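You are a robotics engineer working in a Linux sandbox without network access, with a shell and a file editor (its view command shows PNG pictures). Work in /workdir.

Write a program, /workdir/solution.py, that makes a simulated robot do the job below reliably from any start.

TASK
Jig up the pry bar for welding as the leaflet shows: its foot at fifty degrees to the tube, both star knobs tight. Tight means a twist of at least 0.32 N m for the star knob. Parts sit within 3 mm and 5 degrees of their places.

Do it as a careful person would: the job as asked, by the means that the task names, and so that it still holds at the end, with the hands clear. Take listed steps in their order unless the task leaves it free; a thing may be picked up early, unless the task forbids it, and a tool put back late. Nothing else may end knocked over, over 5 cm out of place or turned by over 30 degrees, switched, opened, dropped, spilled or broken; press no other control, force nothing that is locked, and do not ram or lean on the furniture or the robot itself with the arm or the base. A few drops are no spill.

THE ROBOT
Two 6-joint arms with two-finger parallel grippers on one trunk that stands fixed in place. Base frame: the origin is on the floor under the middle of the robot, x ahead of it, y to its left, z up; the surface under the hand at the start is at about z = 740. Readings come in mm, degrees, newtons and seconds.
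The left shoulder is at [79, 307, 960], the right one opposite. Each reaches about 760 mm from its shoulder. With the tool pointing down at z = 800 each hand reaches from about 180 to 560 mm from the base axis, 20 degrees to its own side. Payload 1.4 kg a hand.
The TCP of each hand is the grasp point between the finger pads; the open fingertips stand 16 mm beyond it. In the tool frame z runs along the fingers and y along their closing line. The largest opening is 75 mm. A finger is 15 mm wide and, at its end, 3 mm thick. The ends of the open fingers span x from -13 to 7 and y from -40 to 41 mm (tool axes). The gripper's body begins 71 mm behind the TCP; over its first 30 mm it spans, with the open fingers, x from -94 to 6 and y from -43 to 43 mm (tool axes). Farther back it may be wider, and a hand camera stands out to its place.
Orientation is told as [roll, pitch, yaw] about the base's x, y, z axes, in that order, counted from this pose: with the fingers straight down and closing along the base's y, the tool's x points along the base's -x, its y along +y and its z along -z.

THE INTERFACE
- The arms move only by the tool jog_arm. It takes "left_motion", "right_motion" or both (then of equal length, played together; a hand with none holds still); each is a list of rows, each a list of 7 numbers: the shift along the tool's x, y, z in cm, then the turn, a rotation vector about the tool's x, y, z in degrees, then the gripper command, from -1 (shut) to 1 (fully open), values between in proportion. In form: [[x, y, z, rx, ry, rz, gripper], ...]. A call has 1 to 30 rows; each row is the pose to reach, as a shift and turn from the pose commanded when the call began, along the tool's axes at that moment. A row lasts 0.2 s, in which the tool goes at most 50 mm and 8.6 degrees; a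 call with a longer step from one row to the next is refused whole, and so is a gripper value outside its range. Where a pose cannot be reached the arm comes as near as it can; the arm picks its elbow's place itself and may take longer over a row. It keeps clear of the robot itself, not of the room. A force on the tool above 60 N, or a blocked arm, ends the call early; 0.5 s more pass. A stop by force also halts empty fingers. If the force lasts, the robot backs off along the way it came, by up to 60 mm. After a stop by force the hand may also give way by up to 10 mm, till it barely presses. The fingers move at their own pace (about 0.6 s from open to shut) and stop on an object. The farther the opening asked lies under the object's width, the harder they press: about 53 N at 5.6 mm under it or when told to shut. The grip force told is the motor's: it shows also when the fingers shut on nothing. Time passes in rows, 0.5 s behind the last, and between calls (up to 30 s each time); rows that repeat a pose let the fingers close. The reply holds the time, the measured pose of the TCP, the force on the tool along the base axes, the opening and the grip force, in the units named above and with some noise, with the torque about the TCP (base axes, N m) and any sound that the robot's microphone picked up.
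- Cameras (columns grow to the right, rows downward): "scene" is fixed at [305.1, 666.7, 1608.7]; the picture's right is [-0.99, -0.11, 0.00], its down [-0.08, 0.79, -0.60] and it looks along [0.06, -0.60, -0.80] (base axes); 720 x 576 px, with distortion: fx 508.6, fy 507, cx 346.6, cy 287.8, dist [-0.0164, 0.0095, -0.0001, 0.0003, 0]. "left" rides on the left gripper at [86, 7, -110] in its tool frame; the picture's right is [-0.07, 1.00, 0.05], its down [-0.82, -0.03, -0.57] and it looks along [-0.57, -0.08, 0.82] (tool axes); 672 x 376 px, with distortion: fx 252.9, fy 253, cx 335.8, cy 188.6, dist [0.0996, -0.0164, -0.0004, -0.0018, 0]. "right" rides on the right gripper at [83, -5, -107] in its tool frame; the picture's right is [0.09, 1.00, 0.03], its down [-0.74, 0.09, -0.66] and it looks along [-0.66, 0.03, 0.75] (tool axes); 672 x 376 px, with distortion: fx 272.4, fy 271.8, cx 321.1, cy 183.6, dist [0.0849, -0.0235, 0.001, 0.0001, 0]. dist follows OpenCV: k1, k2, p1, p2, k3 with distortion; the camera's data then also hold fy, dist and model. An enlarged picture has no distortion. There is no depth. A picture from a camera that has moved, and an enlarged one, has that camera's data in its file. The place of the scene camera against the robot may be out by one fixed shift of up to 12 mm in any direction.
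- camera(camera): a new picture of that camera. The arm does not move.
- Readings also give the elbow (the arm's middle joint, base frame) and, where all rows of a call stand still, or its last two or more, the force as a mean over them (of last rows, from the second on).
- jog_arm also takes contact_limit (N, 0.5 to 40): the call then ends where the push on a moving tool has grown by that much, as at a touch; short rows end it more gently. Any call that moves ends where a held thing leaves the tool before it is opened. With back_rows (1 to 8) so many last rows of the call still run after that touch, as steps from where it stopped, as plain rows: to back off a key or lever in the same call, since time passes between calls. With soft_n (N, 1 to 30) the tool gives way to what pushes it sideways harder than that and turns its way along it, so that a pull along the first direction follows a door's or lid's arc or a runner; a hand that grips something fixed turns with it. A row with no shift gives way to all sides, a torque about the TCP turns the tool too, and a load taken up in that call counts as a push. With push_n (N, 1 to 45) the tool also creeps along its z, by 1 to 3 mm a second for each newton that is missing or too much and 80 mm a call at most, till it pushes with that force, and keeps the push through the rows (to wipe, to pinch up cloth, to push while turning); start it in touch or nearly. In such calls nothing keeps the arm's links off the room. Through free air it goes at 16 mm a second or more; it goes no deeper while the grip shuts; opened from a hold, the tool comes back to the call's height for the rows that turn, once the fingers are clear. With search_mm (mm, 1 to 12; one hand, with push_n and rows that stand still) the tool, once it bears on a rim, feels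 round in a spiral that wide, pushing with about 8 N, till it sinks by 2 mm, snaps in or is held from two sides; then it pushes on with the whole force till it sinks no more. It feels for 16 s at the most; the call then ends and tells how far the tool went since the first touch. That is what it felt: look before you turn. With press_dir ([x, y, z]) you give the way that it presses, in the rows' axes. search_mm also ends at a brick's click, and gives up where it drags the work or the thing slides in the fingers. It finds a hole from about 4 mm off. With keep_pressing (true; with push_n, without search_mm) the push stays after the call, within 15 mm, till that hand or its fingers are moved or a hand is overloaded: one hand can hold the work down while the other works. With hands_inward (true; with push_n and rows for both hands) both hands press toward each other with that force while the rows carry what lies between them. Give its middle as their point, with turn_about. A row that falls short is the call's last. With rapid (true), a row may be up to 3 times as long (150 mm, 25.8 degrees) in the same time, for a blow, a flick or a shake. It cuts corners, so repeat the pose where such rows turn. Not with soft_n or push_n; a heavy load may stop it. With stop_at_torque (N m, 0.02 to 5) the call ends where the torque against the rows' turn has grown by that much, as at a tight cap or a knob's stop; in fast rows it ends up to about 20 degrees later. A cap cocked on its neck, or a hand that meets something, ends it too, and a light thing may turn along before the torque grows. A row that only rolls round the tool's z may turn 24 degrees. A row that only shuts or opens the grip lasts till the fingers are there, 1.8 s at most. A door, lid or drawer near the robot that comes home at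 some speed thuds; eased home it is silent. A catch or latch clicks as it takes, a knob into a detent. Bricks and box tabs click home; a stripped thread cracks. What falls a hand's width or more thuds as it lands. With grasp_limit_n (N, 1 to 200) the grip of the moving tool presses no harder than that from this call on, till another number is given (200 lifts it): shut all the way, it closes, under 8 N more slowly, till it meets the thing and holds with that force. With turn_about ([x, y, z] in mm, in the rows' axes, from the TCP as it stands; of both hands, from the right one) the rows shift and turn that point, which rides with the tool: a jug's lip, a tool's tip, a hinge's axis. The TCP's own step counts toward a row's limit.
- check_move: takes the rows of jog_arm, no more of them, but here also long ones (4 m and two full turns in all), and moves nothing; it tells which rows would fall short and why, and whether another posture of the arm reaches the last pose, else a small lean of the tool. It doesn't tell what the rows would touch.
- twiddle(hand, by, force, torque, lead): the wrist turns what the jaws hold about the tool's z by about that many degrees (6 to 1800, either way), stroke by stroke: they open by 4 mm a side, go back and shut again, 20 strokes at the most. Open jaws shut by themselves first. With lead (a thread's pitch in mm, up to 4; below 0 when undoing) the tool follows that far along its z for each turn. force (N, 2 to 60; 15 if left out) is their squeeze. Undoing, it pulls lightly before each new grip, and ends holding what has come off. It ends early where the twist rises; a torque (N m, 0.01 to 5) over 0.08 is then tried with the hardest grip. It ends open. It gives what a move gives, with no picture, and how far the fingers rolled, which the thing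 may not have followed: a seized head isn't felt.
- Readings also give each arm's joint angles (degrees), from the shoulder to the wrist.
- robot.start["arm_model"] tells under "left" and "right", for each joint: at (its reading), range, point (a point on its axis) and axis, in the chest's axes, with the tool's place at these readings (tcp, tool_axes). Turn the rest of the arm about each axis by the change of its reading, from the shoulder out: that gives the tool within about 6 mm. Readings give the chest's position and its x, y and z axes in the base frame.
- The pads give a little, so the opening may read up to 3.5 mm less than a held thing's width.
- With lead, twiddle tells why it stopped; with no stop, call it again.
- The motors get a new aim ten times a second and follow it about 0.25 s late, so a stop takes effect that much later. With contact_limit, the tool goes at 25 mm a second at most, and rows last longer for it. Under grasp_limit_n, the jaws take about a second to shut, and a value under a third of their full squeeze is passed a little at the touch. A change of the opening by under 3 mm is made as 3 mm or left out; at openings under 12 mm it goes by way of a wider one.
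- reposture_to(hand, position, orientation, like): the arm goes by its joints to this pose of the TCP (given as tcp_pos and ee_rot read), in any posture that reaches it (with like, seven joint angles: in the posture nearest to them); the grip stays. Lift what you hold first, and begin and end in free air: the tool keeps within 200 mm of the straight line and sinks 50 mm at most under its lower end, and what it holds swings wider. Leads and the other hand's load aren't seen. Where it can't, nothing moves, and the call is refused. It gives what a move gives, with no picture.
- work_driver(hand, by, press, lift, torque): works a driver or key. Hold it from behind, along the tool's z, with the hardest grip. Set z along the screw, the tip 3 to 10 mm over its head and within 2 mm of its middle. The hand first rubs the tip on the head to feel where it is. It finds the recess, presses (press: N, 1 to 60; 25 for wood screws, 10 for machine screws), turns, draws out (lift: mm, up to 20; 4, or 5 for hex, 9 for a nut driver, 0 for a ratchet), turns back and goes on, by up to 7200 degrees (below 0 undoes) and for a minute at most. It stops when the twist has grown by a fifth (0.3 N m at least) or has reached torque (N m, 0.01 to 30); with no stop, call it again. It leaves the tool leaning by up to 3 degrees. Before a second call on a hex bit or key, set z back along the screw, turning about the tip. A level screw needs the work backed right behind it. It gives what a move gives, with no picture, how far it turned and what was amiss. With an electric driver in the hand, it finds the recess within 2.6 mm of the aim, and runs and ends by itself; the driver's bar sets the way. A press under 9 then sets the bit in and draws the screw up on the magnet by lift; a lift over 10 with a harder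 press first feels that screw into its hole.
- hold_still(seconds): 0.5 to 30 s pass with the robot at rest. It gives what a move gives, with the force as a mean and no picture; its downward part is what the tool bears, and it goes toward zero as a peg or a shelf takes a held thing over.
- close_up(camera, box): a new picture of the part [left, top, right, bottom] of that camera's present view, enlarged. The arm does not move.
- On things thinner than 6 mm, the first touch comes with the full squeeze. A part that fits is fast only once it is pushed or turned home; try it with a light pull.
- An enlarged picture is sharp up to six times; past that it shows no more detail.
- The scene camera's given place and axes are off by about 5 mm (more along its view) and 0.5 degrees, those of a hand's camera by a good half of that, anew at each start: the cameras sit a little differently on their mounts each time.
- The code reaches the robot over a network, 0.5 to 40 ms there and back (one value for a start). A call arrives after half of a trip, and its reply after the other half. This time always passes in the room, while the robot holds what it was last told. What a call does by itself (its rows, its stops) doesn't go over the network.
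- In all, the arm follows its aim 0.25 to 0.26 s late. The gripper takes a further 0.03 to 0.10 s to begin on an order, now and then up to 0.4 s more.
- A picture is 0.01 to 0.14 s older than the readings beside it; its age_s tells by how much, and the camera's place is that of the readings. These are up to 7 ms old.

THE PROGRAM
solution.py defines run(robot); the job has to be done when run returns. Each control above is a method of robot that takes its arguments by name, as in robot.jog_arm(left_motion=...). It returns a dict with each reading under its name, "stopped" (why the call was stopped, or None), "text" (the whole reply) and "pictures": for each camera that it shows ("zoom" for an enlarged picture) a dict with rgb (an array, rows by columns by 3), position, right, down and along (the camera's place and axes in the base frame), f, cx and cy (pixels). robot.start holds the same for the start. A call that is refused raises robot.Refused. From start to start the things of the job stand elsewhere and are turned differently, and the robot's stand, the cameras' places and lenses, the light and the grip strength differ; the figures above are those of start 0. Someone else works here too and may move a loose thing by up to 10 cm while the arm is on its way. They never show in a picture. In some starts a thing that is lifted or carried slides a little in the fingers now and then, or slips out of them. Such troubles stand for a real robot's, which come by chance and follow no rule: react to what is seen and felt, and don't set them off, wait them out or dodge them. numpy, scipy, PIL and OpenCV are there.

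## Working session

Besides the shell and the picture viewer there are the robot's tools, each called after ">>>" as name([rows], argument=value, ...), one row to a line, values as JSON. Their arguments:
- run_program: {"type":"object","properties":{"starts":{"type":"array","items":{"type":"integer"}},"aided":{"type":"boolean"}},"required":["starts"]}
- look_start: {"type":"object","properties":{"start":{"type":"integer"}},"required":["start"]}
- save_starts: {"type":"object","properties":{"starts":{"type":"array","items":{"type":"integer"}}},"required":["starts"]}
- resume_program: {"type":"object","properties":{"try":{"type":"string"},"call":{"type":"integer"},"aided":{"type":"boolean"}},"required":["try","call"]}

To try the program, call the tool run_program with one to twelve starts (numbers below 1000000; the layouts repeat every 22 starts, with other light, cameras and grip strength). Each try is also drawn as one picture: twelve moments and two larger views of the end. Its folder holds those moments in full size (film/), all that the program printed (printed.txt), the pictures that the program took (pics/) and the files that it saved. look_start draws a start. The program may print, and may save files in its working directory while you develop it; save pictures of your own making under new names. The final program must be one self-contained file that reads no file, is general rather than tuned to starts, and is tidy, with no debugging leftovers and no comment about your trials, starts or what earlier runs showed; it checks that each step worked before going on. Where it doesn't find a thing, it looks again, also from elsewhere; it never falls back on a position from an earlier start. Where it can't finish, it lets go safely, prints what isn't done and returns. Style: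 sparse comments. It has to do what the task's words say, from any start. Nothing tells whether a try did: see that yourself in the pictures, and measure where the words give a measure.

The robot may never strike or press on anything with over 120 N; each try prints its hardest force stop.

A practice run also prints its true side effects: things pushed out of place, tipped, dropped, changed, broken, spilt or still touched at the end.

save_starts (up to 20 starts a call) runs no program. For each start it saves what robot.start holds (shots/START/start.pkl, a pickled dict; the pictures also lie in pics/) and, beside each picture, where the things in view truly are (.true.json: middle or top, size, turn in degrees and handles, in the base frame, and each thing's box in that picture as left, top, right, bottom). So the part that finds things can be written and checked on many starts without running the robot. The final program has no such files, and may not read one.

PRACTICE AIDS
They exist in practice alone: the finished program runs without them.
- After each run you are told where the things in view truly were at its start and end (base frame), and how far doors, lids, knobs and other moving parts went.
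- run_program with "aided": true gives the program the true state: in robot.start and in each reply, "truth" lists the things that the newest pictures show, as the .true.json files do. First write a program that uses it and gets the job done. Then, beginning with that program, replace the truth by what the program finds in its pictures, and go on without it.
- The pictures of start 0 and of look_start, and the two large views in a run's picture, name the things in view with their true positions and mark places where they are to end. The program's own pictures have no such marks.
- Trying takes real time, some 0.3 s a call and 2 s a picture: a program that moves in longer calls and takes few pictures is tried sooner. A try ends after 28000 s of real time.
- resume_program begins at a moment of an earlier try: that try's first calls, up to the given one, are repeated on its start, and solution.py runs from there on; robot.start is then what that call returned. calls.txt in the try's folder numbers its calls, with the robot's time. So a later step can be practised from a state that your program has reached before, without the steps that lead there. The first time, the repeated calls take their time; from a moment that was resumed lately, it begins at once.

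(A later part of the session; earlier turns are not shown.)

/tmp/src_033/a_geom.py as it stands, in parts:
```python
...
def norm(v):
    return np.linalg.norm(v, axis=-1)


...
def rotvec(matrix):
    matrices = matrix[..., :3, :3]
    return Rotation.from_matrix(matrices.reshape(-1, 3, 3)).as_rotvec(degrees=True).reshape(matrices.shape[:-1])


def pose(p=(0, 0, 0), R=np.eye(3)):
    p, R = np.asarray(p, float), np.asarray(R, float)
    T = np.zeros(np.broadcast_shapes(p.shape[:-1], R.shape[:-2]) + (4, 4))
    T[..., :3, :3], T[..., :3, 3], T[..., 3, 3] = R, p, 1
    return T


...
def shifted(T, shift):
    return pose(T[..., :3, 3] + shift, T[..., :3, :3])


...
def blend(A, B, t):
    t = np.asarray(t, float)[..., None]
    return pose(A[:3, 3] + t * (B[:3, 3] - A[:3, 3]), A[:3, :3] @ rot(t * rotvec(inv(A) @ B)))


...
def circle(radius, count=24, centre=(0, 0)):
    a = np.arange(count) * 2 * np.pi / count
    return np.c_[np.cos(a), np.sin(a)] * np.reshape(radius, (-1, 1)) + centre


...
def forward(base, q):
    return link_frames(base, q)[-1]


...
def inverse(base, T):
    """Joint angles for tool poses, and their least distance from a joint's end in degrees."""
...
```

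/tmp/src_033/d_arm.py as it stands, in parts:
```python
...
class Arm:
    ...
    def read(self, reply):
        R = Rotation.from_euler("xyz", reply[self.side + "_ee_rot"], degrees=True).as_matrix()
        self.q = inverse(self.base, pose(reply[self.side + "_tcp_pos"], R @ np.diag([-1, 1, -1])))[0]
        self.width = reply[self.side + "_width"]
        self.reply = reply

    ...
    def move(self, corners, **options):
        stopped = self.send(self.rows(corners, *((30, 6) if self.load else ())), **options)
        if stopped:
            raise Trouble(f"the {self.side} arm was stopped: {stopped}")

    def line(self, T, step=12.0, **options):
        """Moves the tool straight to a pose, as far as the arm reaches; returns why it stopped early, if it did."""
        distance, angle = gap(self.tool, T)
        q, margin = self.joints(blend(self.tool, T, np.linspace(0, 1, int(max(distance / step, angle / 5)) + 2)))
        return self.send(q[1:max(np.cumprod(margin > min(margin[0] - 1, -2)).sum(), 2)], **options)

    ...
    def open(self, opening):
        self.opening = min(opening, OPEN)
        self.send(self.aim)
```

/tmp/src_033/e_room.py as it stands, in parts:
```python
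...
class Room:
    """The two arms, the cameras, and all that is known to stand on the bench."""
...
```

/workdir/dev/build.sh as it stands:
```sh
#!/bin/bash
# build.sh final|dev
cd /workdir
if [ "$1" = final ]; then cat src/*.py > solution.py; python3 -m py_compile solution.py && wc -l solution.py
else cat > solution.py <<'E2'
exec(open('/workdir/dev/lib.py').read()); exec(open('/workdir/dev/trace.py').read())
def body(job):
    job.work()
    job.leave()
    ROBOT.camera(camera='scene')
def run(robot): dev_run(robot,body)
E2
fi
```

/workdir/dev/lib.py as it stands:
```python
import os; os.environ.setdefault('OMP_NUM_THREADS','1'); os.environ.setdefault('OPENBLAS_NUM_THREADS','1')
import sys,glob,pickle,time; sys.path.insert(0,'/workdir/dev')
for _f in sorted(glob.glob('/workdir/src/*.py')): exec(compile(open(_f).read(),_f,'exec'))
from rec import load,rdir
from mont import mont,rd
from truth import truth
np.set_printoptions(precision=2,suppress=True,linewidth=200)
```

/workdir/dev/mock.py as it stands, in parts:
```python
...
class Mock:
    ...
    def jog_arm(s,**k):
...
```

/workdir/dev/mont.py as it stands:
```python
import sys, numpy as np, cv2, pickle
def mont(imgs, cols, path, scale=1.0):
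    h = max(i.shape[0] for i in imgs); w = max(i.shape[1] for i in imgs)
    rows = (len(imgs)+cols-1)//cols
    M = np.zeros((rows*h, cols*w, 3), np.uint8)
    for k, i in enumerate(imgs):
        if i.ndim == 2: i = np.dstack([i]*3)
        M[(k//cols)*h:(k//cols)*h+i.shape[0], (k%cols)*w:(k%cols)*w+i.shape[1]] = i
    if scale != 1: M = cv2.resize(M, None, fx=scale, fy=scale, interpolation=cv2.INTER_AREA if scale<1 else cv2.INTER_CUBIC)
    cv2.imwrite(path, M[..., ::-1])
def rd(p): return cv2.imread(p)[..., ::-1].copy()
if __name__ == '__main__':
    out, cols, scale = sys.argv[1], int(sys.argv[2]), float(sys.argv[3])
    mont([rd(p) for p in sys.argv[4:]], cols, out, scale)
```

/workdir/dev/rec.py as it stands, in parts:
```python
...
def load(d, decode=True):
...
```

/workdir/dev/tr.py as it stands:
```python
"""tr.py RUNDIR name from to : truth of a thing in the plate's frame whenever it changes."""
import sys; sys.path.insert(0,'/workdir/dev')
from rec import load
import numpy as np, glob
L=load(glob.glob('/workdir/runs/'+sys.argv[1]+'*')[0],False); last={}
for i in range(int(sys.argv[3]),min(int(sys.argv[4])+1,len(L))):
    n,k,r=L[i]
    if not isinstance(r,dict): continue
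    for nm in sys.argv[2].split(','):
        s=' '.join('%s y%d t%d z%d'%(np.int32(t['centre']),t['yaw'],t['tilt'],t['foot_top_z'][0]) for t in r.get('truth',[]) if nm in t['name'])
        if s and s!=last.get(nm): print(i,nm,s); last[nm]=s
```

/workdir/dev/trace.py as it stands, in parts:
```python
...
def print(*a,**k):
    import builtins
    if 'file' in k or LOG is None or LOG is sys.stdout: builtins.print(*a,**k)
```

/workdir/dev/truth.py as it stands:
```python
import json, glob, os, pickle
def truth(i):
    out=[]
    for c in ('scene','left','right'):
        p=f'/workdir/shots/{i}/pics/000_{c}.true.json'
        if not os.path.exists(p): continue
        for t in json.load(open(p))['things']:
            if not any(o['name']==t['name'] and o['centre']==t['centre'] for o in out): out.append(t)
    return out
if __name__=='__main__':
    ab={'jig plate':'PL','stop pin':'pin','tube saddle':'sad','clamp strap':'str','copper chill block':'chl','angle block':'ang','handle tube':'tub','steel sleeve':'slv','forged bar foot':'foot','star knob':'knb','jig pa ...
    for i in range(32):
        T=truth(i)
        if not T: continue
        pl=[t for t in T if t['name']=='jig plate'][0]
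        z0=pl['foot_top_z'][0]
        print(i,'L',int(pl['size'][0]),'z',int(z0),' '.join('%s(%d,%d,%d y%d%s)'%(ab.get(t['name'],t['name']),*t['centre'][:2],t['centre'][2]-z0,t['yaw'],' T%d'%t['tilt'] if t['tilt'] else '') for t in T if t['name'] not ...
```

View /tmp/m.png

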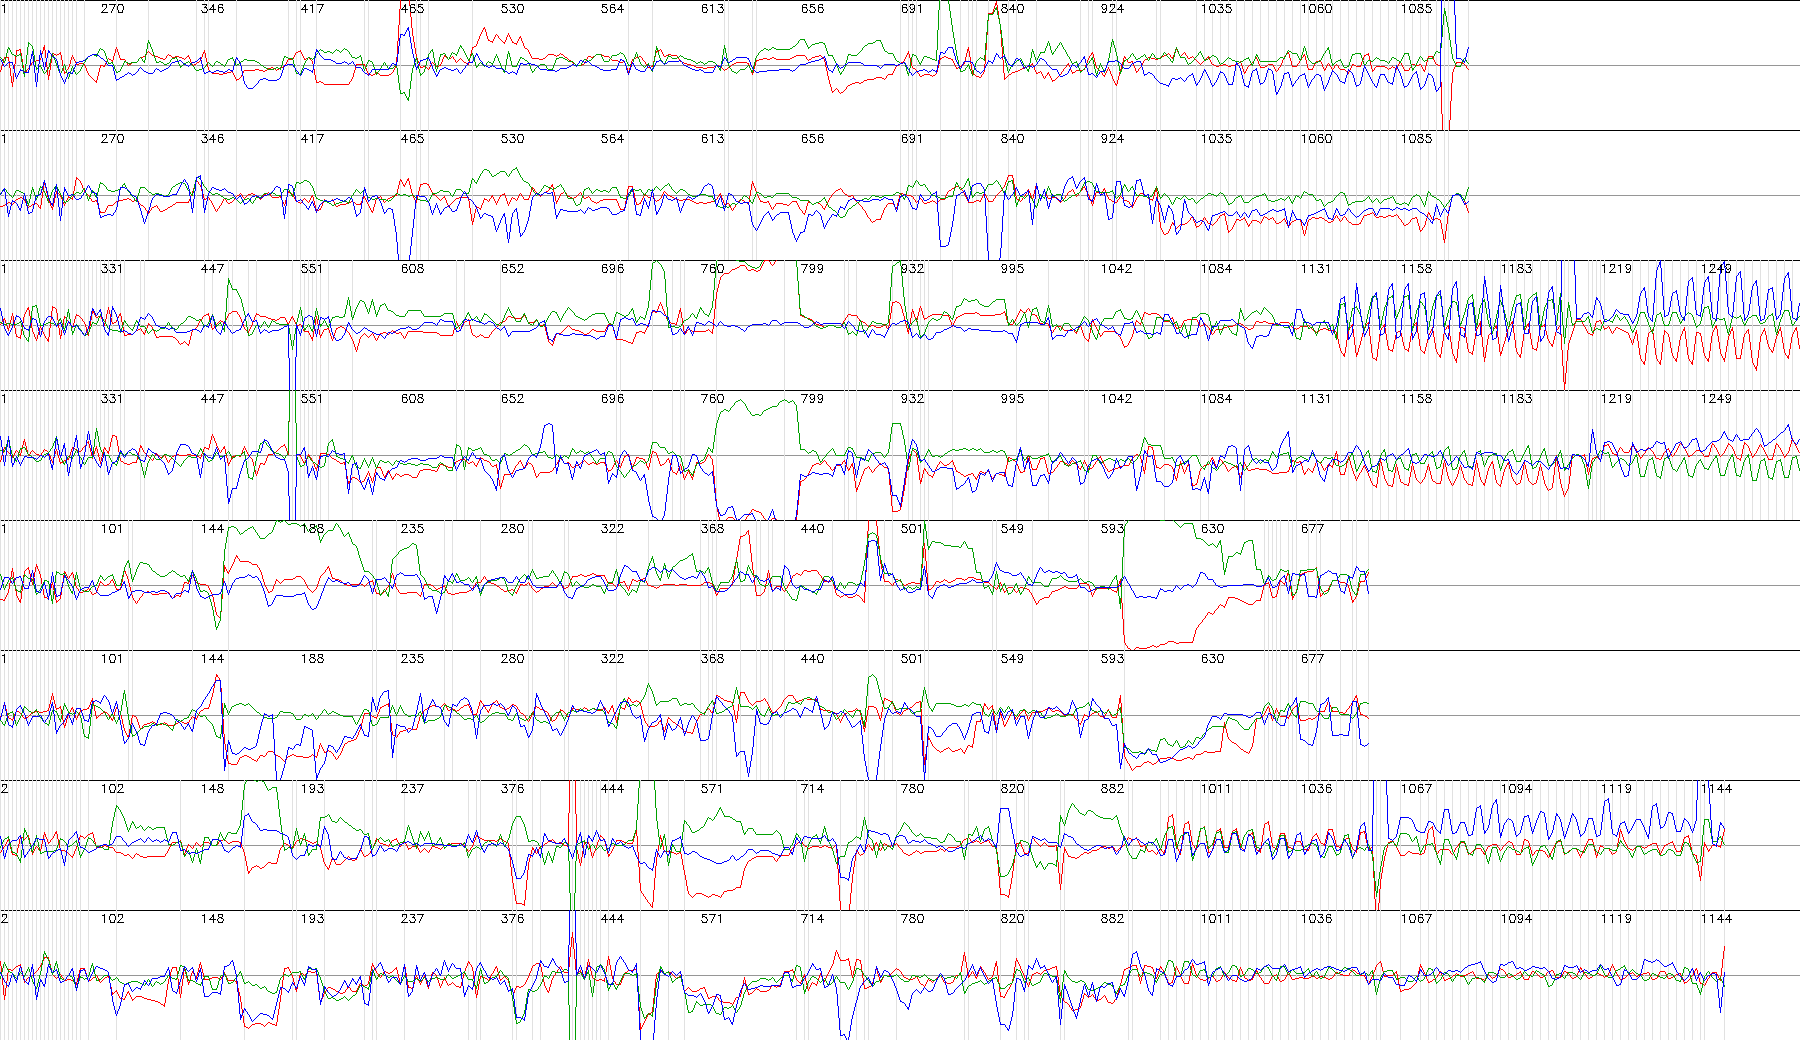

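```bash
cd /workdir/dev && cat > jl4.py <<'E'
exec(open('/workdir/dev/lib.py').read())
D=np.load('/tmp/jl.npy')
c0,q0,c1,q1=[D[:,6+6*k:12+6*k] for k in range(4)]
C0,Q0,C1,Q1=[forward(0*X,q)[:,:3,3] for q in (c0,q0,c1,q1)]
loc=lambda v:(rot(-c1[:,:1]*Z)@v[...,None])[...,0]
dc,l0,l1=loc(C1-C0),loc(Q0-C0),loc(Q1-C1)
ok=(D[:,5]>-.9)&(np.roll(D[:,5],1)==D[:,5])&(norm(dc)<9)&(norm(dc)>.3)&(norm(l1)<7)&(np.abs(c1-c0).max(1)<8)
for name,m in (('far',c1[:,2]<52),('mid',(c1[:,2]>52)&(c1[:,2]<75)),('near',c1[:,2]>75)):
    m=m&ok; print(name,m.sum(),'rows',D[m,3].mean().round(1))
    for j in range(3):
        A=np.c_[l0[m,j],dc[m]]; x=np.linalg.lstsq(A,l1[m,j])[0]; print('  ','rtz'[j],x.round(2),'dc %.1f l0 %.1f l1 %.1f l1-l0 %.1f res %.1f'%(dc[m,j].std(),l0[m,j].std(),l1[m,j].std(),(l1-l0)[m,j].std(),(l1[m,j]-A@x).std()))
m=ok&(c1[:,2]<60)
for i in np.flatnonzero(m)[::9]: print(int(c1[i,2]),dc[i].round(1),(l1-l0)[i].round(1),'|',(c1-c0)[i,1:4].round(1),(q1-q0)[i,1:4].round(1),(c1-q1)[i,1:4].round(1))
E
python3 jl4.py | sed 's/  */ /g'
```

```text
far 134 rows 2.0
 r [0.93 0.55 0.2 0.12] dc 1.5 l0 1.6 l1 1.5 l1-l0 1.5 res 1.0
 t [ 0.95 0.06 -0.03 0.02] dc 1.0 l0 1.3 l1 1.4 l1-l0 0.5 res 0.5
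 z [0.84 0.51 0.34 0.23] dc 2.1 l0 2.0 l1 2.3 l1-l0 2.0 res 1.5
mid 153 rows 2.0
 r [ 0.85 0.39 0.1 -0.02] dc 1.4 l0 1.3 l1 1.2 l1-l0 1.1 res 0.9
 t [ 0.86 0.04 -0.15 -0.03] dc 1.0 l0 1.4 l1 1.4 l1-l0 0.5 res 0.4
 z [ 0.76 0.34 0.09 -0.19] dc 1.6 l0 1.8 l1 2.0 l1-l0 1.2 res 1.1
near 276 rows 2.0
 r [0.71 0.03 0.11 0.11] dc 1.4 l0 1.3 l1 1.2 l1-l0 0.9 res 0.8
 t [ 0.88 -0.02 -0.03 0.02] dc 1.3 l0 1.0 l1 1.1 l1-l0 0.5 res 0.5
 z [ 0.82 0.09 0.09 -0.06] dc 1.5 l0 1.6 l1 1.6 l1-l0 0.8 res 0.8
58 [ 0.2 -0.2 -2.8] [-0.3 -0.2 0.2] | [ 0.3 0.1 -0.4] [ 0.2 0.2 -0.4] [ 0.4 -0.2 -0.2]
38 [ 2.3 0.6 -1.6] [ 1.9 -0.3 -1.6] | [ 1.3 -2.1 0.9] [ 2. -3.3 1.2] [ 0.5 -1. 0.7]
37 [ 0.3 0. -2.4] [-1.6 0.6 -3.4] | [ 0.3 0. -0.3] [-0.1 1.5 -1.3] [ 0.5 -1.1 0.4]
30 [-0.8 -0.6 -1.1] [-2.9 -0.9 -4. ] | [-0.6 1.5 -0.9] [-0.1 1.3 -0.4] [ 0.7 -2.4 1. ]
29 [ 0.9 2.9 -2.6] [ 1.4 -0.6 -0.6] | [ 0.9 -1.3 0.5] [ 1.5 -2.3 0.8] [0.1 0.1 0.2]
36 [ 0.9 0.5 -1.6] [ 1. -0.5 0.1] | [ 0.6 -0.8 0.2] [ 0.6 -0.9 0. ] [-0.2 0.7 -0.8]
58 [ 0.7 -0.9 -0.4] [-0.6 0.3 -0.9] | [ 0.2 -0.4 0.1] [ 0.3 -0.3 0.1] [-0.1 0. -0.3]
45 [-1.4 -0.3 -0.6] [-3.1 0.8 -4.2] | [-0.5 1.2 -0.7] [-0.3 1.5 -0.5] [ 0.9 -2.8 1.6]
49 [ 0.2 0.8 -0.3] [ 0.5 -0.4 0.3] | [ 0.1 -0.2 0.1] [ 0.1 -0.2 -0. ] [ 0.1 -0. -0.1]
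48 [ 0.9 0.6 -0.4] [ 1.1 -0.3 -0.1] | [ 0.4 -0.7 0.3] [ 0.6 -1. 0.3] [ 0.6 -1.1 0.9]
58 [-1.9 -0.3 0.6] [-1.3 -0.5 -2.3] | [-0.6 1.1 -0.5] [-0.2 0.7 -0. ] [-0.2 -0.1 -0. ]
40 [-0.5 0.1 -1.8] [ 0.5 -0.5 1.4] | [-0.1 0.6 -0.5] [-0. 0.1 -0.1] [ 0.4 0.5 -0.6]
37 [ 1.5 -0.4 2.5] [1. 0.6 2.1] | [ 0.6 -1.7 1.2] [ 0.3 -1.4 0.7] [-0.2 0.6 -0.2]
48 [-2.3 -0.2 -1.8] [-2.6 0.8 -4. ] | [-0.8 1.9 -1.1] [-0.1 1.4 -0.4] [-0.4 0.1 0. ]
55 [0.7 0.7 1.3] [-1.1 0.2 -1. ] | [ 0.1 -0.5 0.4] [-0. 0. 0.1] [-0.8 1.2 -1. ]
35 [-1.1 -1.3 -3.6] [-2. -0.5 -6.1] | [-0.1 0.7 -0.4] [ 0.7 -0.1 0.7] [-0.3 0.2 -0.1]
56 [-1.3 0.3 -1.4] [-2.3 0. -2.6] | [-0.3 0.9 -0.6] [-0.3 1.3 -0.5] [-0.1 0.1 -0.5]
33 [ 0.7 -0.2 1.8] [-0.6 0.7 -1.2] | [ 0.2 -0.9 0.7] [ 0.2 -0.7 0.6] [-0. -0.1 0.3]
44 [0.1 0.6 1.1] [-1.5 -0.3 -1.4] | [-0. -0.2 0.2] [-0.2 0.4 -0. ] [-0.5 0.6 -0.4]
45 [ 1.4 -0.9 0.7] [1.3 0.5 1.2] | [ 0.5 -1.1 0.6] [ 0.2 -0.9 0.2] [ 0.4 -0.6 0.5]
44 [-0.6 0.9 -2.8] [ 0.3 0.2 -0.8] | [-0.1 0.8 -0.7] [ 0.2 0.5 -0.6] [-0.6 1.7 -1.2]
```

```bash
cd /workdir && cat > solution.py <<'E'
exec(open('/workdir/dev/lib.py').read())
def run(robot):
    room=Room(robot); rng=np.random.default_rng(1); out=[]
    for arm,q in zip(room.arms,([0,60,38,55,0,0],[10,55,48,35,20,40])):
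        arm.move([np.array(q,float)])
    home=[forward(a.base,a.aim) for a in room.arms]
    for mode in (1,2,5,10,-3):
        for i in range(40):
            kw={}; rec=[]
            for a,H in zip(room.arms,home):
                C0=forward(a.base,a.aim); C1=shifted(H,rng.normal(0,1.4,3))
                t=np.linspace(0,1,mode+1)[1:] if mode>0 else np.r_[.5,1,1,1,1,1,1]
                st=inv(C0)@blend(C0,C1,t); kw[a.side+'_motion']=np.c_[st[:,:3,3]/10,rotvec(st),np.ones(len(st))].tolist()
                rec.append([a.aim,a.q]); a.aim=inverse(a.base,C1)[0]
            r=robot.jog_arm(**kw)
            for k,a in enumerate(room.arms):
                a.read(r); out.append(np.r_[mode,k,r['time'],r[a.side+'_force'],rec[k][0],rec[k][1],a.aim,a.q])
    np.save('exp.npy',out)
E
```

```text
(no output)
```

>>> run_program(starts=[51,64], aided=true)

```text
start 51: the program ran to its end; ended at 312 s after 202 calls; force stops 0; side effects: none; picture: runs/034_start51/film.png
truly, at the start (base frame, mm): jig plate middle [541.0, 54.0, 779.0], turned -94.0 degrees; stop pin middle [478.0, -152.0, 749.0], turned -13.0 degrees; stop pin middle [679.0, -383.0, 761.0], turned 89.0 degrees; stop pin middle [422.0, -141.0, 749.0], turned 15.0 degrees; tube saddle middle [476.0, -211.0, 764.0], turned 82.0 degrees; clamp strap middle [577.0, -287.0, 775.0], turned -98.0 degrees; tube saddle middle [559.0, -223.0, 764.0], turned 82.0 degrees; clamp strap middle [580.0, -368.0, 754.0], turned -154.0 degrees; copper chill block middle [632.0, -234.0, 758.0], turned 29.0 degrees; angle block middle [406.0, -386.0, 756.0], turned -13.0 degrees; handle tube middle [541.0, 456.0, 772.0], turned 164.0 degrees; steel sleeve middle [530.0, 395.0, 767.0], turned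 125.0 degrees; forged bar foot middle [516.0, 318.0, 772.0], turned 101.0 degrees; star knob middle [577.0, 386.0, 761.0], turned 119.0 degrees; star knob middle [658.0, 332.0, 761.0], turned -6.0 degrees; bar parts board middle [561.0, 392.0, 751.0], turned -98.0 degrees
truly, at the end (base frame, mm): jig plate middle [541.0, 54.0, 779.0], turned -94.0 degrees; stop pin middle [679.0, -383.0, 761.0], turned 89.0 degrees; tube saddle middle [476.0, -211.0, 764.0], turned 82.0 degrees; clamp strap middle [577.0, -287.0, 775.0], turned -98.0 degrees; tube saddle middle [559.0, -223.0, 764.0], turned 82.0 degrees; clamp strap middle [580.0, -368.0, 754.0], turned -154.0 degrees; copper chill block middle [632.0, -234.0, 758.0], turned 29.0 degrees; angle block middle [406.0, -386.0, 756.0], turned -13.0 degrees; handle tube middle [541.0, 456.0, 772.0], turned 164.0 degrees; steel sleeve middle [530.0, 395.0, 767.0], turned 125.0 degrees; forged bar foot middle [516.0, 318.0, 772.0], turned 101.0 degrees; star knob middle [577.0, 386.0, 761.0], turned 119.0 degrees; star knob middle [658.0, 332.0, 761.0], turned -6.0 degrees; bar parts board middle [561.0, 392.0, 751.0], turned -98.0 degrees; stamping jig base middle [762.0, -351.0, 773.0], turned -98.0 degrees; jig parts board middle [508.0, -277.0, 765.0], turned -98.0 degrees

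start 64: the program ran to its end; ended at 314 s after 202 calls; force stops 0; side effects: none; picture: runs/034_start64/film.png
truly, at the start (base frame, mm): jig plate middle [519.0, 258.0, 775.0], turned 180.0 degrees; stop pin middle [413.0, -87.0, 761.0], turned 141.0 degrees; stop pin middle [405.0, -8.0, 756.0], turned 175.0 degrees; stop pin middle [386.0, -161.0, 756.0], turned 82.0 degrees; tube saddle middle [486.0, -58.0, 760.0], turned -151.0 degrees; clamp strap middle [650.0, -45.0, 758.0], turned -92.0 degrees; tube saddle middle [567.0, -20.0, 760.0], turned 115.0 degrees; clamp strap middle [649.0, -124.0, 770.0], turned -65.0 degrees; copper chill block middle [639.0, 14.0, 753.0], turned 72.0 degrees; angle block middle [538.0, -161.0, 759.0], turned -65.0 degrees; handle tube middle [502.0, 600.0, 768.0], turned 4.0 degrees; steel sleeve middle [520.0, 542.0, 763.0], turned 6.0 degrees; forged bar foot middle [455.0, 447.0, 768.0], turned 16.0 degrees; star knob middle [585.0, 484.0, 756.0], turned -49.0 degrees; star knob middle [635.0, 545.0, 756.0], turned 176.0 degrees; bar parts board middle [515.0, 557.0, 746.0], turned -87.0 degrees
truly, at the end (base frame, mm): jig plate middle [519.0, 258.0, 775.0], turned 180.0 degrees; stop pin middle [413.0, -87.0, 761.0], turned 141.0 degrees; stop pin middle [405.0, -8.0, 756.0], turned 175.0 degrees; stop pin middle [386.0, -161.0, 756.0], turned 82.0 degrees; tube saddle middle [486.0, -58.0, 760.0], turned -151.0 degrees; clamp strap middle [650.0, -45.0, 758.0], turned -92.0 degrees; tube saddle middle [567.0, -20.0, 760.0], turned 115.0 degrees; clamp strap middle [649.0, -124.0, 770.0], turned -65.0 degrees; copper chill block middle [639.0, 14.0, 753.0], turned 72.0 degrees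; angle block middle [538.0, -161.0, 759.0], turned -65.0 degrees; handle tube middle [502.0, 600.0, 768.0], turned 4.0 degrees; steel sleeve middle [520.0, 542.0, 763.0], turned 6.0 degrees; forged bar foot middle [455.0, 447.0, 768.0], turned 16.0 degrees; star knob middle [585.0, 484.0, 756.0], turned -49.0 degrees; star knob middle [635.0, 545.0, 756.0], turned 176.0 degrees; leaflet middle [836.0, 314.0, 864.0], turned -89.0 degrees
```

```bash
cd /workdir/dev && cat > jl5.py <<'E'
exec(open('/workdir/dev/lib.py').read())
import glob
D=np.vstack([np.load(f) for f in glob.glob('../runs/%s*/exp.npy'%sys.argv[1])])
c0,q0,c1,q1=[D[:,6+6*k:12+6*k] for k in range(4)]
C0,Q0,C1,Q1=[forward(0*X,q)[:,:3,3] for q in (c0,q0,c1,q1)]
loc=lambda v:(rot(-c1[:,:1]*Z)@v[...,None])[...,0]
dc,l0,l1=loc(C1-C0),loc(Q0-C0),loc(Q1-C1)
for k in (0,1):
 for mode in np.unique(D[:,0]):
    m=(D[:,0]==mode)&(D[:,1]==k); s=''
    for j in (0,2):
        A=np.c_[l0[m,j],dc[m][:,::2],np.ones(m.sum())]; x=np.linalg.lstsq(A,l1[m,j])[0]; s+=' | %s %s l1 %.1f l1-l0 %.1f res %.1f'%('rtz'[j],x[:3].round(2),l1[m,j].std(),(l1-l0)[m,j].std(),(l1[m,j]-A@x).std())
    print(k,int(mode),s)
E
python3 jl5.py 034 | sed 's/  */ /g'
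```

```text
0 -3 | r [0.21 0.37 0.17] l1 1.1 l1-l0 1.7 res 0.8 | z [0.15 0.75 0.05] l1 2.0 l1-l0 3.1 res 1.1
0 1 | r [0.37 0.41 0.11] l1 1.1 l1-l0 1.5 res 0.8 | z [0.27 0.78 0. ] l1 1.9 l1-l0 2.8 res 1.3
0 2 | r [0.24 0.4 0.18] l1 1.1 l1-l0 1.5 res 0.8 | z [0.31 0.96 0.06] l1 2.0 l1-l0 2.8 res 1.1
0 5 | r [0.15 0.36 0.16] l1 1.0 l1-l0 1.4 res 0.7 | z [0.19 0.81 0.03] l1 1.8 l1-l0 2.7 res 1.2
0 10 | r [0.12 0.32 0.15] l1 1.1 l1-l0 1.6 res 0.9 | z [0.12 0.75 0.03] l1 1.8 l1-l0 2.7 res 1.2
1 -3 | r [0.32 0.31 0.16] l1 1.0 l1-l0 1.4 res 0.8 | z [ 0.4 1.32 -0.02] l1 2.6 l1-l0 3.9 res 1.4
1 1 | r [0.47 0.32 0.2 ] l1 1.0 l1-l0 1.3 res 0.7 | z [ 0.46 1.04 -0.01] l1 2.2 l1-l0 3.1 res 1.3
1 2 | r [0.35 0.35 0.24] l1 1.0 l1-l0 1.4 res 0.7 | z [0.3 1.14 0.04] l1 2.2 l1-l0 3.4 res 1.3
1 5 | r [0.38 0.24 0.22] l1 0.9 l1-l0 1.3 res 0.7 | z [0.28 0.94 0.06] l1 2.1 l1-l0 2.9 res 1.3
1 10 | r [0.21 0.21 0.27] l1 1.0 l1-l0 1.5 res 0.7 | z [0.36 0.87 0.26] l1 2.2 l1-l0 3.3 res 1.1
```

```bash
cd /workdir/dev && python3 - <<'E'
import numpy as np, cv2, glob
ims=[]
for f in sorted(glob.glob('../runs/034*/exp.npy')):
  D=np.load(f)
  for k in (0,1):
    d=D[D[:,1]==k]; c0,q0,c1,q1=[d[:,6+6*k:12+6*k] for k in range(4)]
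    row=[]
    for j in range(4):
        im=np.full((200,360,3),255,np.uint8); cv2.line(im,(0,100),(360,100),(200,200,200)); cv2.line(im,(180,0),(180,240),(200,200,200)); cv2.rectangle(im,(120,40),(240,160),(220,220,220)); cv2.rectangle(im,(0,0),(359,199),0)
        for x,y,e in zip((c1-c0)[:,j],(c1-q1)[:,j],d[:,0]):
            cv2.circle(im,(int(180+60*np.clip(x,-2.9,2.9)),int(100-60*y)),2,(0,0,255) if e<0 else (0,160,0) if e<3 else (255,0,0),-1)
        row.append(im)
    ims.append(np.hstack(row))
cv2.imwrite('/tmp/m.png',np.vstack(ims))
from rec import load
L=load('../runs/033_start51',False)
exec(open('/workdir/dev/lib.py').read())
for i in range(1006,1013):
    n,k,r=L[i]
    if n=='jog_arm':
        R=Rotation.from_euler('xyz',r['left_ee_rot'],degrees=True).as_matrix(); print(r['left_joint angles'],inverse(np.array([60,300,960]),pose(r['left_tcp_pos'],R@np.diag([-1,1,-1])))[0].round(1),r['time'])
E
```

```text
[-13.9, 64.7, 0.0, 48.4, 66.4, 91.4, 104.5] [  13.9   64.6   48.6   66.3   -1.4 -104.5] 1054.0
[-13.9, 65.9, 0.0, 50.3, 63.3, 91.2, 104.5] [  13.9   65.9   50.3   63.3   -1.3 -104.5] 1055.4
[-13.9, 66.7, 0.0, 48.0, 64.3, 91.2, 104.5] [  13.9   66.7   48.    64.3   -1.3 -104.5] 1056.3
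[-13.9, 66.4, 0.0, 49.7, 63.5, 91.2, 104.5] [  13.9   66.4   49.8   63.4   -1.2 -104.5] 1057.2
[-13.9, 66.4, 0.0, 49.7, 63.5, 91.2, 104.5] [  13.9   66.5   49.6   63.6   -1.2 -104.4] 1058.0
```

View /tmp/m.png

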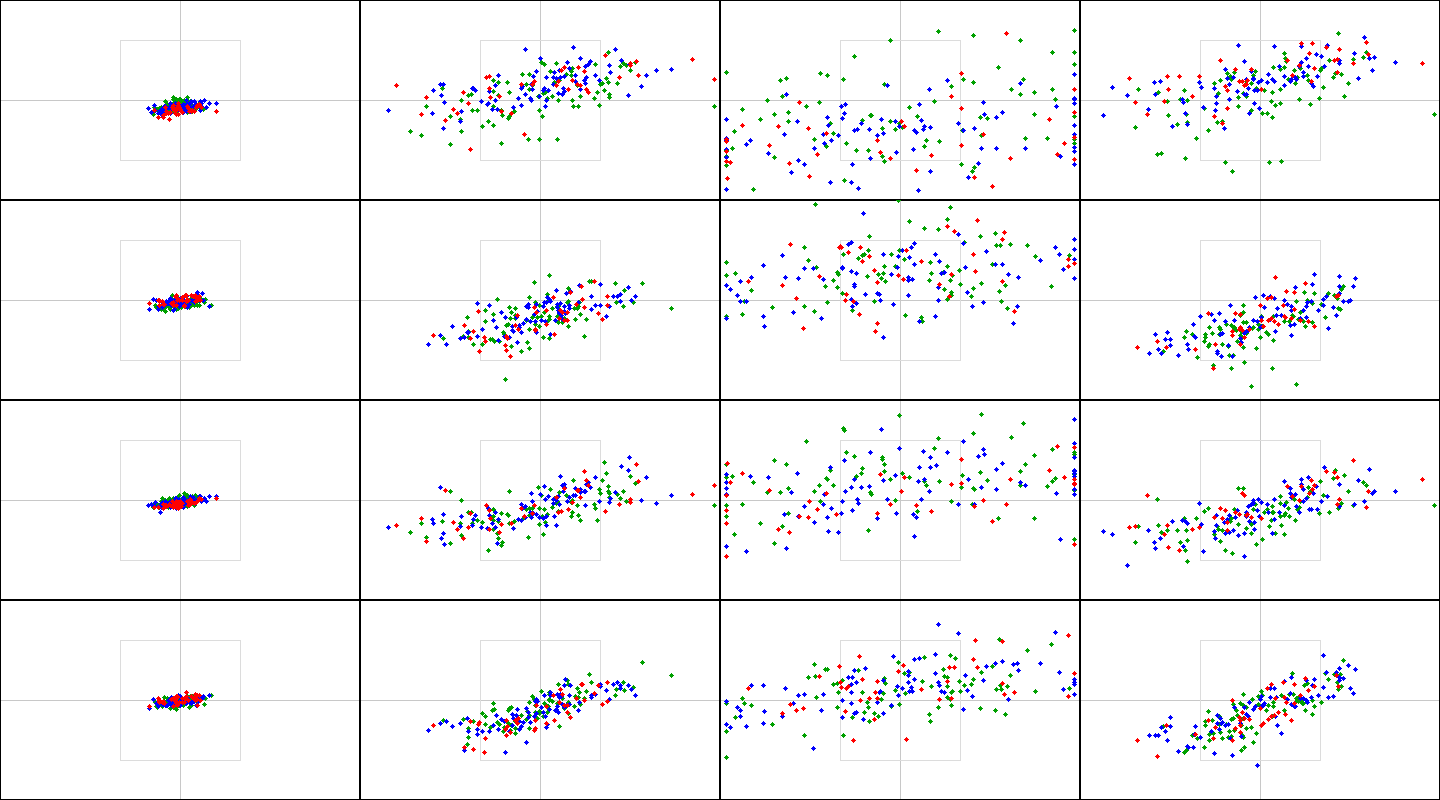

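```bash
cd /workdir && dev/build.sh dev; cat > dev/seg.sh <<'E'
#!/bin/bash
# seg.sh RUN_startX from to
awk -v a=$2 -v b=$3 '$1>=a && $1<=b' /workdir/runs/$1/log.txt | grep -v "${4:-^$}" | sed 's/  */ /g; s/\[ /[/g; s/ \]/]/g' | cut -c1-${W:-150}
E
chmod +x dev/seg.sh; grep -n "sleeve" runs/033_start44/log.txt | head -3; dev/seg.sh 033_start44 520 672 ' jig '; python3 dev/tr.py 033_start44 'handle,sleeve' 500 672 | cut -c1-70
```

```text
187: 547  623  pick sleeve left cost 2.8 lean 13 [519. 309. 768.] [ 3. -0. 38.] [-0.3  0.  -1. ]
188: 552  634     see sleeve l 0.66 [0.7 0. ] d [-0.6  0.1  0.9] [-0.6  2.3 -0.1] sc 0.0 L E[ 1.2  0.2 -3.3] t1/0
189: 555  636     see sleeve l 0.64 [0.7 0. ] d [-0.1  0.5  0.9] [0.1 0.2 0. ] sc 0.0 L E[ 0.7  0.5 -4.1] t1/0
 521 606 aimed [0.9 0.3 21.2] [0.1 -0.3 0.] E[1. -0.5 0.3] t0/2
 528 613 lowered 18.6/-1.8 16.1/-1.0 11.7/-1.9 8.9/-1.4 5.2/-1.5 1.6/-1.7 0.2/-0.8 [0.5 -0.5 0.6] [-0.5, 1.3, 0.8]
 528 613 true up
 532 614 see tube r 0.79 [0.7 0.8] d [-0. 0.1 0.1] [-1.9 -0.2 1.2] sc 3.1 S E[0.4 -0.1 0.2] t2/0
 541 621 see tube r 0.77 [0.7 0.8] d [1.2 -0.5 -0.7] [0.8 -0.1 -0.4] sc 7.2 S E[-0. -0.3 0.3] t1/0
 546 623 see tube r 0.82 [0.8 0.8] d [0. -0.4 0.1] [0.9 0.2 -0.4] sc 1.2 S E[-0. -0.7 0.1] t2/0
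 546 623 misfit tube 1.3 mm 1.9 deg [0.6 -1.2 -0.2] E[-0. -0.7 0.1] t2/0
 547 623 pick sleeve left cost 2.8 lean 13 [519. 309. 768.] [3. -0. 38.] [-0.3 0. -1.]
 552 634 see sleeve l 0.66 [0.7 0.] d [-0.6 0.1 0.9] [-0.6 2.3 -0.1] sc 0.0 L E[1.2 0.2 -3.3] t1/0
 555 636 see sleeve l 0.64 [0.7 0.] d [-0.1 0.5 0.9] [0.1 0.2 0.] sc 0.0 L E[0.7 0.5 -4.1] t1/0
 558 639 grasped 17.5 of 18.8 [-1.6 -0.5 -0.8]
 561 640 see sleeve l 0.75 [0.8 0.] d [0.9 -0.1 -1.5] [0.2 -1.5 0.] sc 0.0 L E[0.9 0.4 -1.2] t1/1
 561 640 seat sleeve left lean 16
 565 643 see sleeve l 0.80 [0.9 0.] d [0.3 0. -0.8] [0.2 -0.1 0.] sc 0.0 S E[0.1 -0.6 -1.8] t0/0
 569 645 see sleeve l 0.77 [0.8 0.] d [-0.1 0.1 0.1] [0.1 -0.1 -0.1] sc 0.0 S E[0.6 -0.4 -1.9] t1/1
 575 649 aimed [-0.5 -0.3 23.7] [0.1 0.1 0.1] E[0.3 -0.2 -2.4] t0/0
 583 657 lowered 20.9/-0.1 17.4/-0.2 14.3/0.3 12.3/1.8 9.2/2.1 5.6/2.0 2.5/2.4 -0.4/0.8 [0. -0.8 -0.4] [-5.3, 2.5, 0.7]
 588 659 see sleeve l 0.79 [0.8 0.9] d [1. -0.7 0.6] [0.3 0.7 0.1] sc 0.8 S E[-0.4 -0.5 0.1] t1/0
 588 659 misfit sleeve 0.9 mm 0.9 deg [-0.2 -0.5 -0.7] E[-0.4 -0.5 0.1] t1/0
 589 659 pick foot left cost 4.7 lean 14 [481. 399. 776.] [52. -9. 49.] [-0.3 -0. -1.]
 593 665 see foot l 0.77 [0.7 0.8] d [0.8 0.4 -0.2] [-0.1 -0.1 -0.] sc 1.8 L E[1.6 -1.2 1.6] t0/0
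 596 667 see foot l 0.75 [0.7 0.8] d [-0.2 -0.9 0.3] [0.1 0.3 -0.] sc 5.0 L E[1.2 -0.3 1.4] t0/0
 600 671 grasped 20.5 of 21.2 [0.2 0.1 -1.]
 603 672 see foot l 0.84 [0.8 0.9] d [0.3 0.4 -0.1] [-0.2 0.1 0.1] sc 9.6 L E[0.2 -0.3 2.7] t1/1
 603 672 seat foot left lean 15
 607 675 see foot l 0.77 [0.8 0.7] d [-0.1 0.1 0.3] [-0.1 -0.3 0.1] sc 4.4 S E[-0.2 -0.8 0.7] t7/7
 611 677 see foot l 0.76 [0.8 0.8] d [0. -0. 0.1] [0. -0. -0.] sc 4.6 S E[-0.3 0. 0.8] t8/8
 613 678 aimed [-2.4 -0. 17.4] [-0. -0.1 -0.1] E[0.2 0.1 0.7] t8/8
 619 685 lowered 15.4/-3.5 10.9/-4.6 7.6/-4.3 4.0/-4.4 0.2/-4.7 0.2/-4.1 [-0. 0.6 0.1] [-3.0, 1.3, -4.7]
 630 695 lowered 11.9/-6.2 10.4/-4.3 7.0/-4.1 3.9/-3.7 2.8/-3.2 [-1.4 0.5 2.5] [-1.5, -0.1, -2.9]
 635 700 lowered 12.4/-3.4 8.7/-3.4 6.1/-2.3 1.7/-3.1 -0.4/-1.7 [-2.6 0.8 1.1] [11.0, -3.1, 1.7]
 635 700 true up
 639 700 see foot l 0.72 [0.8 0.7] d [1.2 0. -0.3] [-0.1 0.2 -0.1] sc 5.2 S E[-0. -0. 0.4] t0/0
 652 711 see foot l 0.74 [0.8 0.7] d [-0.8 -0.1 0.2] [-0.6 0. -1.8] sc 6.3 S E[-0. -0.6 0.4] t0/0
 657 713 see foot l 0.74 [0.8 0.7] d [-0.1 -0. -0.1] [0.1 0.3 -0.] sc 1.0 S E[-0.1 -0.6 0.5] t0/0
 657 713 misfit foot 0.8 mm 1.4 deg [0.6 -0.6 0.1] E[-0.1 -0.6 0.5] t0/0
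 670 733 see sleeve l 0.78 [0.9 0.9 0.9 0.4] d [2.4 1.5 -0.7] [-0.3 0.6 3.2] sc 1.0 S E[-1.3 -1.8 1.3] t0/0
 670 733 MISFIT sleeve 2.9 mm 0.4 deg [-2.7 0.8 0.4] E[-1.3 -1.8 1.3] t0/0
 670 733 pick sleeve left cost 3.0 lean 14 [539. 41. 797.] [3. -0. 38.] [-0.3 0. -1.]
500 handle [399  65 835] y104 t46 z792
500 sleeve [521 291 769] y-20 t0 z753
501 handle [398  64 833] y104 t46 z791
502 handle [395  62 828] y104 t45 z786
506 handle [525 -28 822] y76 t3 z806
510 handle [529 -23 811] y76 t2 z800
514 handle [527 -22 809] y76 t2 z799
515 handle [527 -22 809] y76 t2 z798
516 handle [526 -23 807] y76 t2 z796
518 handle [530 -21 810] y76 t2 z800
519 handle [530 -21 811] y76 t2 z800
520 handle [528 -22 809] y76 t2 z799
522 handle [528 -22 807] y76 t2 z797
523 handle [528 -22 804] y76 t2 z794
524 handle [529 -22 800] y76 t2 z790
525 handle [528 -22 797] y76 t2 z787
526 handle [529 -22 793] y76 t2 z783
527 handle [528 -22 790] y76 t2 z780
528 handle [529 -22 788] y76 t1 z778
529 handle [529 -22 788] y76 t0 z778
533 handle [529 -21 788] y76 t0 z778
535 handle [529 -22 788] y76 t0 z778
536 handle [529 -23 788] y76 t0 z778
558 sleeve [521 291 769] y-20 t1 z753
559 sleeve [520 291 801] y-20 t1 z785
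562 sleeve [540  25 838] y-46 t0 z822
566 sleeve [539  25 821] y-46 t1 z805
570 sleeve [543  24 825] y-46 t1 z809
572 sleeve [540  26 818] y-46 t0 z803
574 sleeve [542  26 821] y-46 t0 z805
576 sleeve [541  26 818] y-46 t0 z802
577 sleeve [541  26 815] y-46 t0 z799
578 sleeve [541  26 812] y-46 t0 z796
579 sleeve [542  26 811] y-46 t0 z795
580 sleeve [542  26 807] y-46 t0 z791
581 sleeve [542  26 804] y-46 t0 z788
582 sleeve [542  26 801] y-46 t0 z785
583 sleeve [541  26 798] y-46 t0 z782
584 sleeve [542  26 794] y-46 t0 z778
621 sleeve [541  26 794] y-45 t0 z778
622 handle [528 -23 788] y76 t0 z778
624 handle [528 -23 788] y77 t0 z778
624 sleeve [540  26 794] y-45 t0 z778
635 handle [528 -23 789] y77 t1 z777
635 sleeve [540  26 794] y-45 t1 z778
636 handle [527 -25 788] y77 t0 z778
636 sleeve [539  25 794] y-46 t0 z778
```

```bash
cd /workdir && dev/seg.sh 033_start57 478 572 ' jig '; python3 dev/tr.py 033_start57 'handle,sleeve' 470 575 | cut -c1-70; ls runs/033_start57/o | grep -E "^0(49|5[2-4]).*(sleeve|lost)" | tr '\n' ' '; ls runs/033_start44/o | grep -E "^0(5[4-9]|67).*(sleeve|lost)" | tr '\n' ' '
```

```text
 482 547 see tube l 0.86 [0.9 0.8] d [1.5 0.1 0.] [0.6 0.1 -0.1] sc 0.9 S E[-0.5 -0.5 1.4] t1/0
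 487 550 see tube l 0.87 [0.9 0.9] d [0.3 -0.1 -0.] [0.4 -0. 0.] sc 0.4 S E[-0.8 -0.6 1.4] t1/0
 487 550 misfit tube 1.0 mm 1.0 deg [-0.9 -0.5 0.] E[-0.8 -0.6 1.4] t1/0
 488 550 pick sleeve left cost 1.8 lean 2 [475. 385. 766.] [-0. -0. 36.] [0. 0. -1.]
 492 555 TROUBLE the sleeve is not where it was
 512 596 LOOKED [475. 385. 766.] 109 missing []
 513 596 pick sleeve left cost 2.9 lean 29 [408. 409. 769.] [6. -0. 38.] [-0.5 0. -0.9]
 517 604 see sleeve l 0.72 [0.7 0.7] d [-1.3 -1.2 1.9] [-0. 0.9 0.2] sc 8.7 L E[-0.2 -1.2 -2.7] t1/0
 520 606 see sleeve l 0.69 [0.7 0.8] d [-0.7 -0.6 3.2] [0. -0.1 -0.1] sc 9.6 L E[-1. -2.1 -5.8] t1/0
 524 610 grasped 18.1 of 19.3 [-0.4 -2. 0.5]
 527 611 see sleeve l 0.69 [0.7 0.7] d [-2.3 -0.5 1.5] [-0.7 -1.2 -0.5] sc 6.1 L E[-0. -1. -7.8] t1/0
 527 611 seat sleeve left lean 30
 532 620 see sleeve l 0.73 [0.8 0.7] d [5.6 0.5 -6.9] [5.2 1. -6.2] sc 8.5 S E[0.1 0.2 0.3] t2/1
 536 622 see sleeve l 0.79 [0.8 0.8] d [0.1 0.2 -0.7] [-0.2 -0.1 -0.2] sc 15.5 S E[-0. 0.2 0.9] t0/1
 542 626 aimed [-0.8 0. 23.1] [0. 0.2 -0.4] E[-0.1 -0. 1.2] t0/0
 552 640 BLOCKED 19.8/0.6 16.6/0.9 13.8/1.6 10.2/1.5 6.7/1.5 4.7/2.9 3.8/5.5 3.7/6.1 3.9/6.2 3.9/6.3 [-1. -3.4 4.] [6.5, -0.1, 2.6]
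 556 641 see sleeve l 0.79 [0.8 0.8] d [0.1 0. -0.1] [-0. 0. -0.] sc 16.7 S E[-0.3 -0.1 1.1] t0/0
 560 643 see sleeve l 0.79 [0.8 0.8] d [0.1 -0. -0.1] [0.1 0. 0.] sc 16.0 S E[-0.2 -0.7 1.8] t0/0
 560 643 aimed [0.3 0.3 28.7] [-0.2 -0.2 0.2] E[-0.2 -0.7 1.8] t0/0
 571 658 BLOCKED 27.8/0.5 24.0/0.2 22.1/1.7 18.9/2.0 16.3/2.9 10.8/0.9 8.1/1.7 4.1/1.2 3.3/3.1 4.1/3.7 3.9/3.6 [-1.2 -3. 3.9] [7.8, -0.8, 1.2]
470 handle [447 136 792] y-77 t0 z782
470 sleeve [482 391 771] y43 t0 z755
471 handle [447 136 791] y-77 t0 z782
476 handle [447 137 791] y-77 t0 z782
477 handle [447 138 791] y-77 t0 z782
490 sleeve [420 412 771] y44 t0 z755
493 sleeve [415 414 771] y45 t0 z755
524 sleeve [416 414 771] y44 t0 z755
525 sleeve [416 415 803] y45 t0 z787
528 sleeve [420 248 879] y114 t21 z859
529 sleeve [457  91 848] y180 t1 z831
533 sleeve [460  87 829] y173 t1 z812
537 sleeve [457  88 824] y171 t0 z808
539 sleeve [456  88 823] y171 t0 z806
541 sleeve [457  88 821] y171 t0 z805
543 sleeve [457  88 818] y171 t0 z801
544 sleeve [458  88 814] y171 t0 z798
545 sleeve [458  88 812] y171 t0 z795
546 sleeve [458  88 808] y171 t0 z792
547 handle [446 138 791] y-77 t0 z782
547 sleeve [458  88 805] y171 t0 z788
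548 handle [446 137 791] y-78 t0 z782
548 sleeve [457  87 803] y172 t1 z786
550 sleeve [457  87 803] y172 t2 z786
551 handle [447 136 791] y-78 t0 z782
551 sleeve [458  86 803] y172 t2 z786
552 handle [447 135 791] y-78 t0 z782
552 sleeve [458  85 803] y172 t2 z786
553 handle [447 138 791] y-77 t0 z782
553 sleeve [458  89 824] y172 t0 z807
557 sleeve [460  89 826] y172 t0 z810
562 sleeve [459  89 823] y172 t0 z806
563 sleeve [459  89 821] y172 t0 z804
564 sleeve [459  89 818] y172 t0 z801
565 sleeve [459  89 815] y172 t0 z799
566 sleeve [459  88 810] y172 t0 z793
567 sleeve [459  88 807] y172 t0 z790
568 sleeve [459  89 803] y172 t0 z787
569 sleeve [459  88 803] y172 t0 z786
570 handle [447 135 791] y-78 t0 z782
570 sleeve [458  85 803] y172 t2 z786
571 handle [447 136 791] y-78 t0 z782
571 sleeve [458  86 803] y172 t1 z786
572 handle [447 138 791] y-77 t0 z782
572 sleeve [459  88 825] y172 t0 z808
0492_lost.jpg 0520_sleeve.jpg 0527_sleeve.jpg 0532_sleeve.jpg 0536_sleeve.jpg 0552_sleeve.jpg 0555_sleeve.jpg 0561_sleeve.jpg 0565_sleeve.jpg 0569_sleeve.jpg 0588_sleeve.jpg 0670_sleeve.jpg 0674_sleeve.jpg 
```

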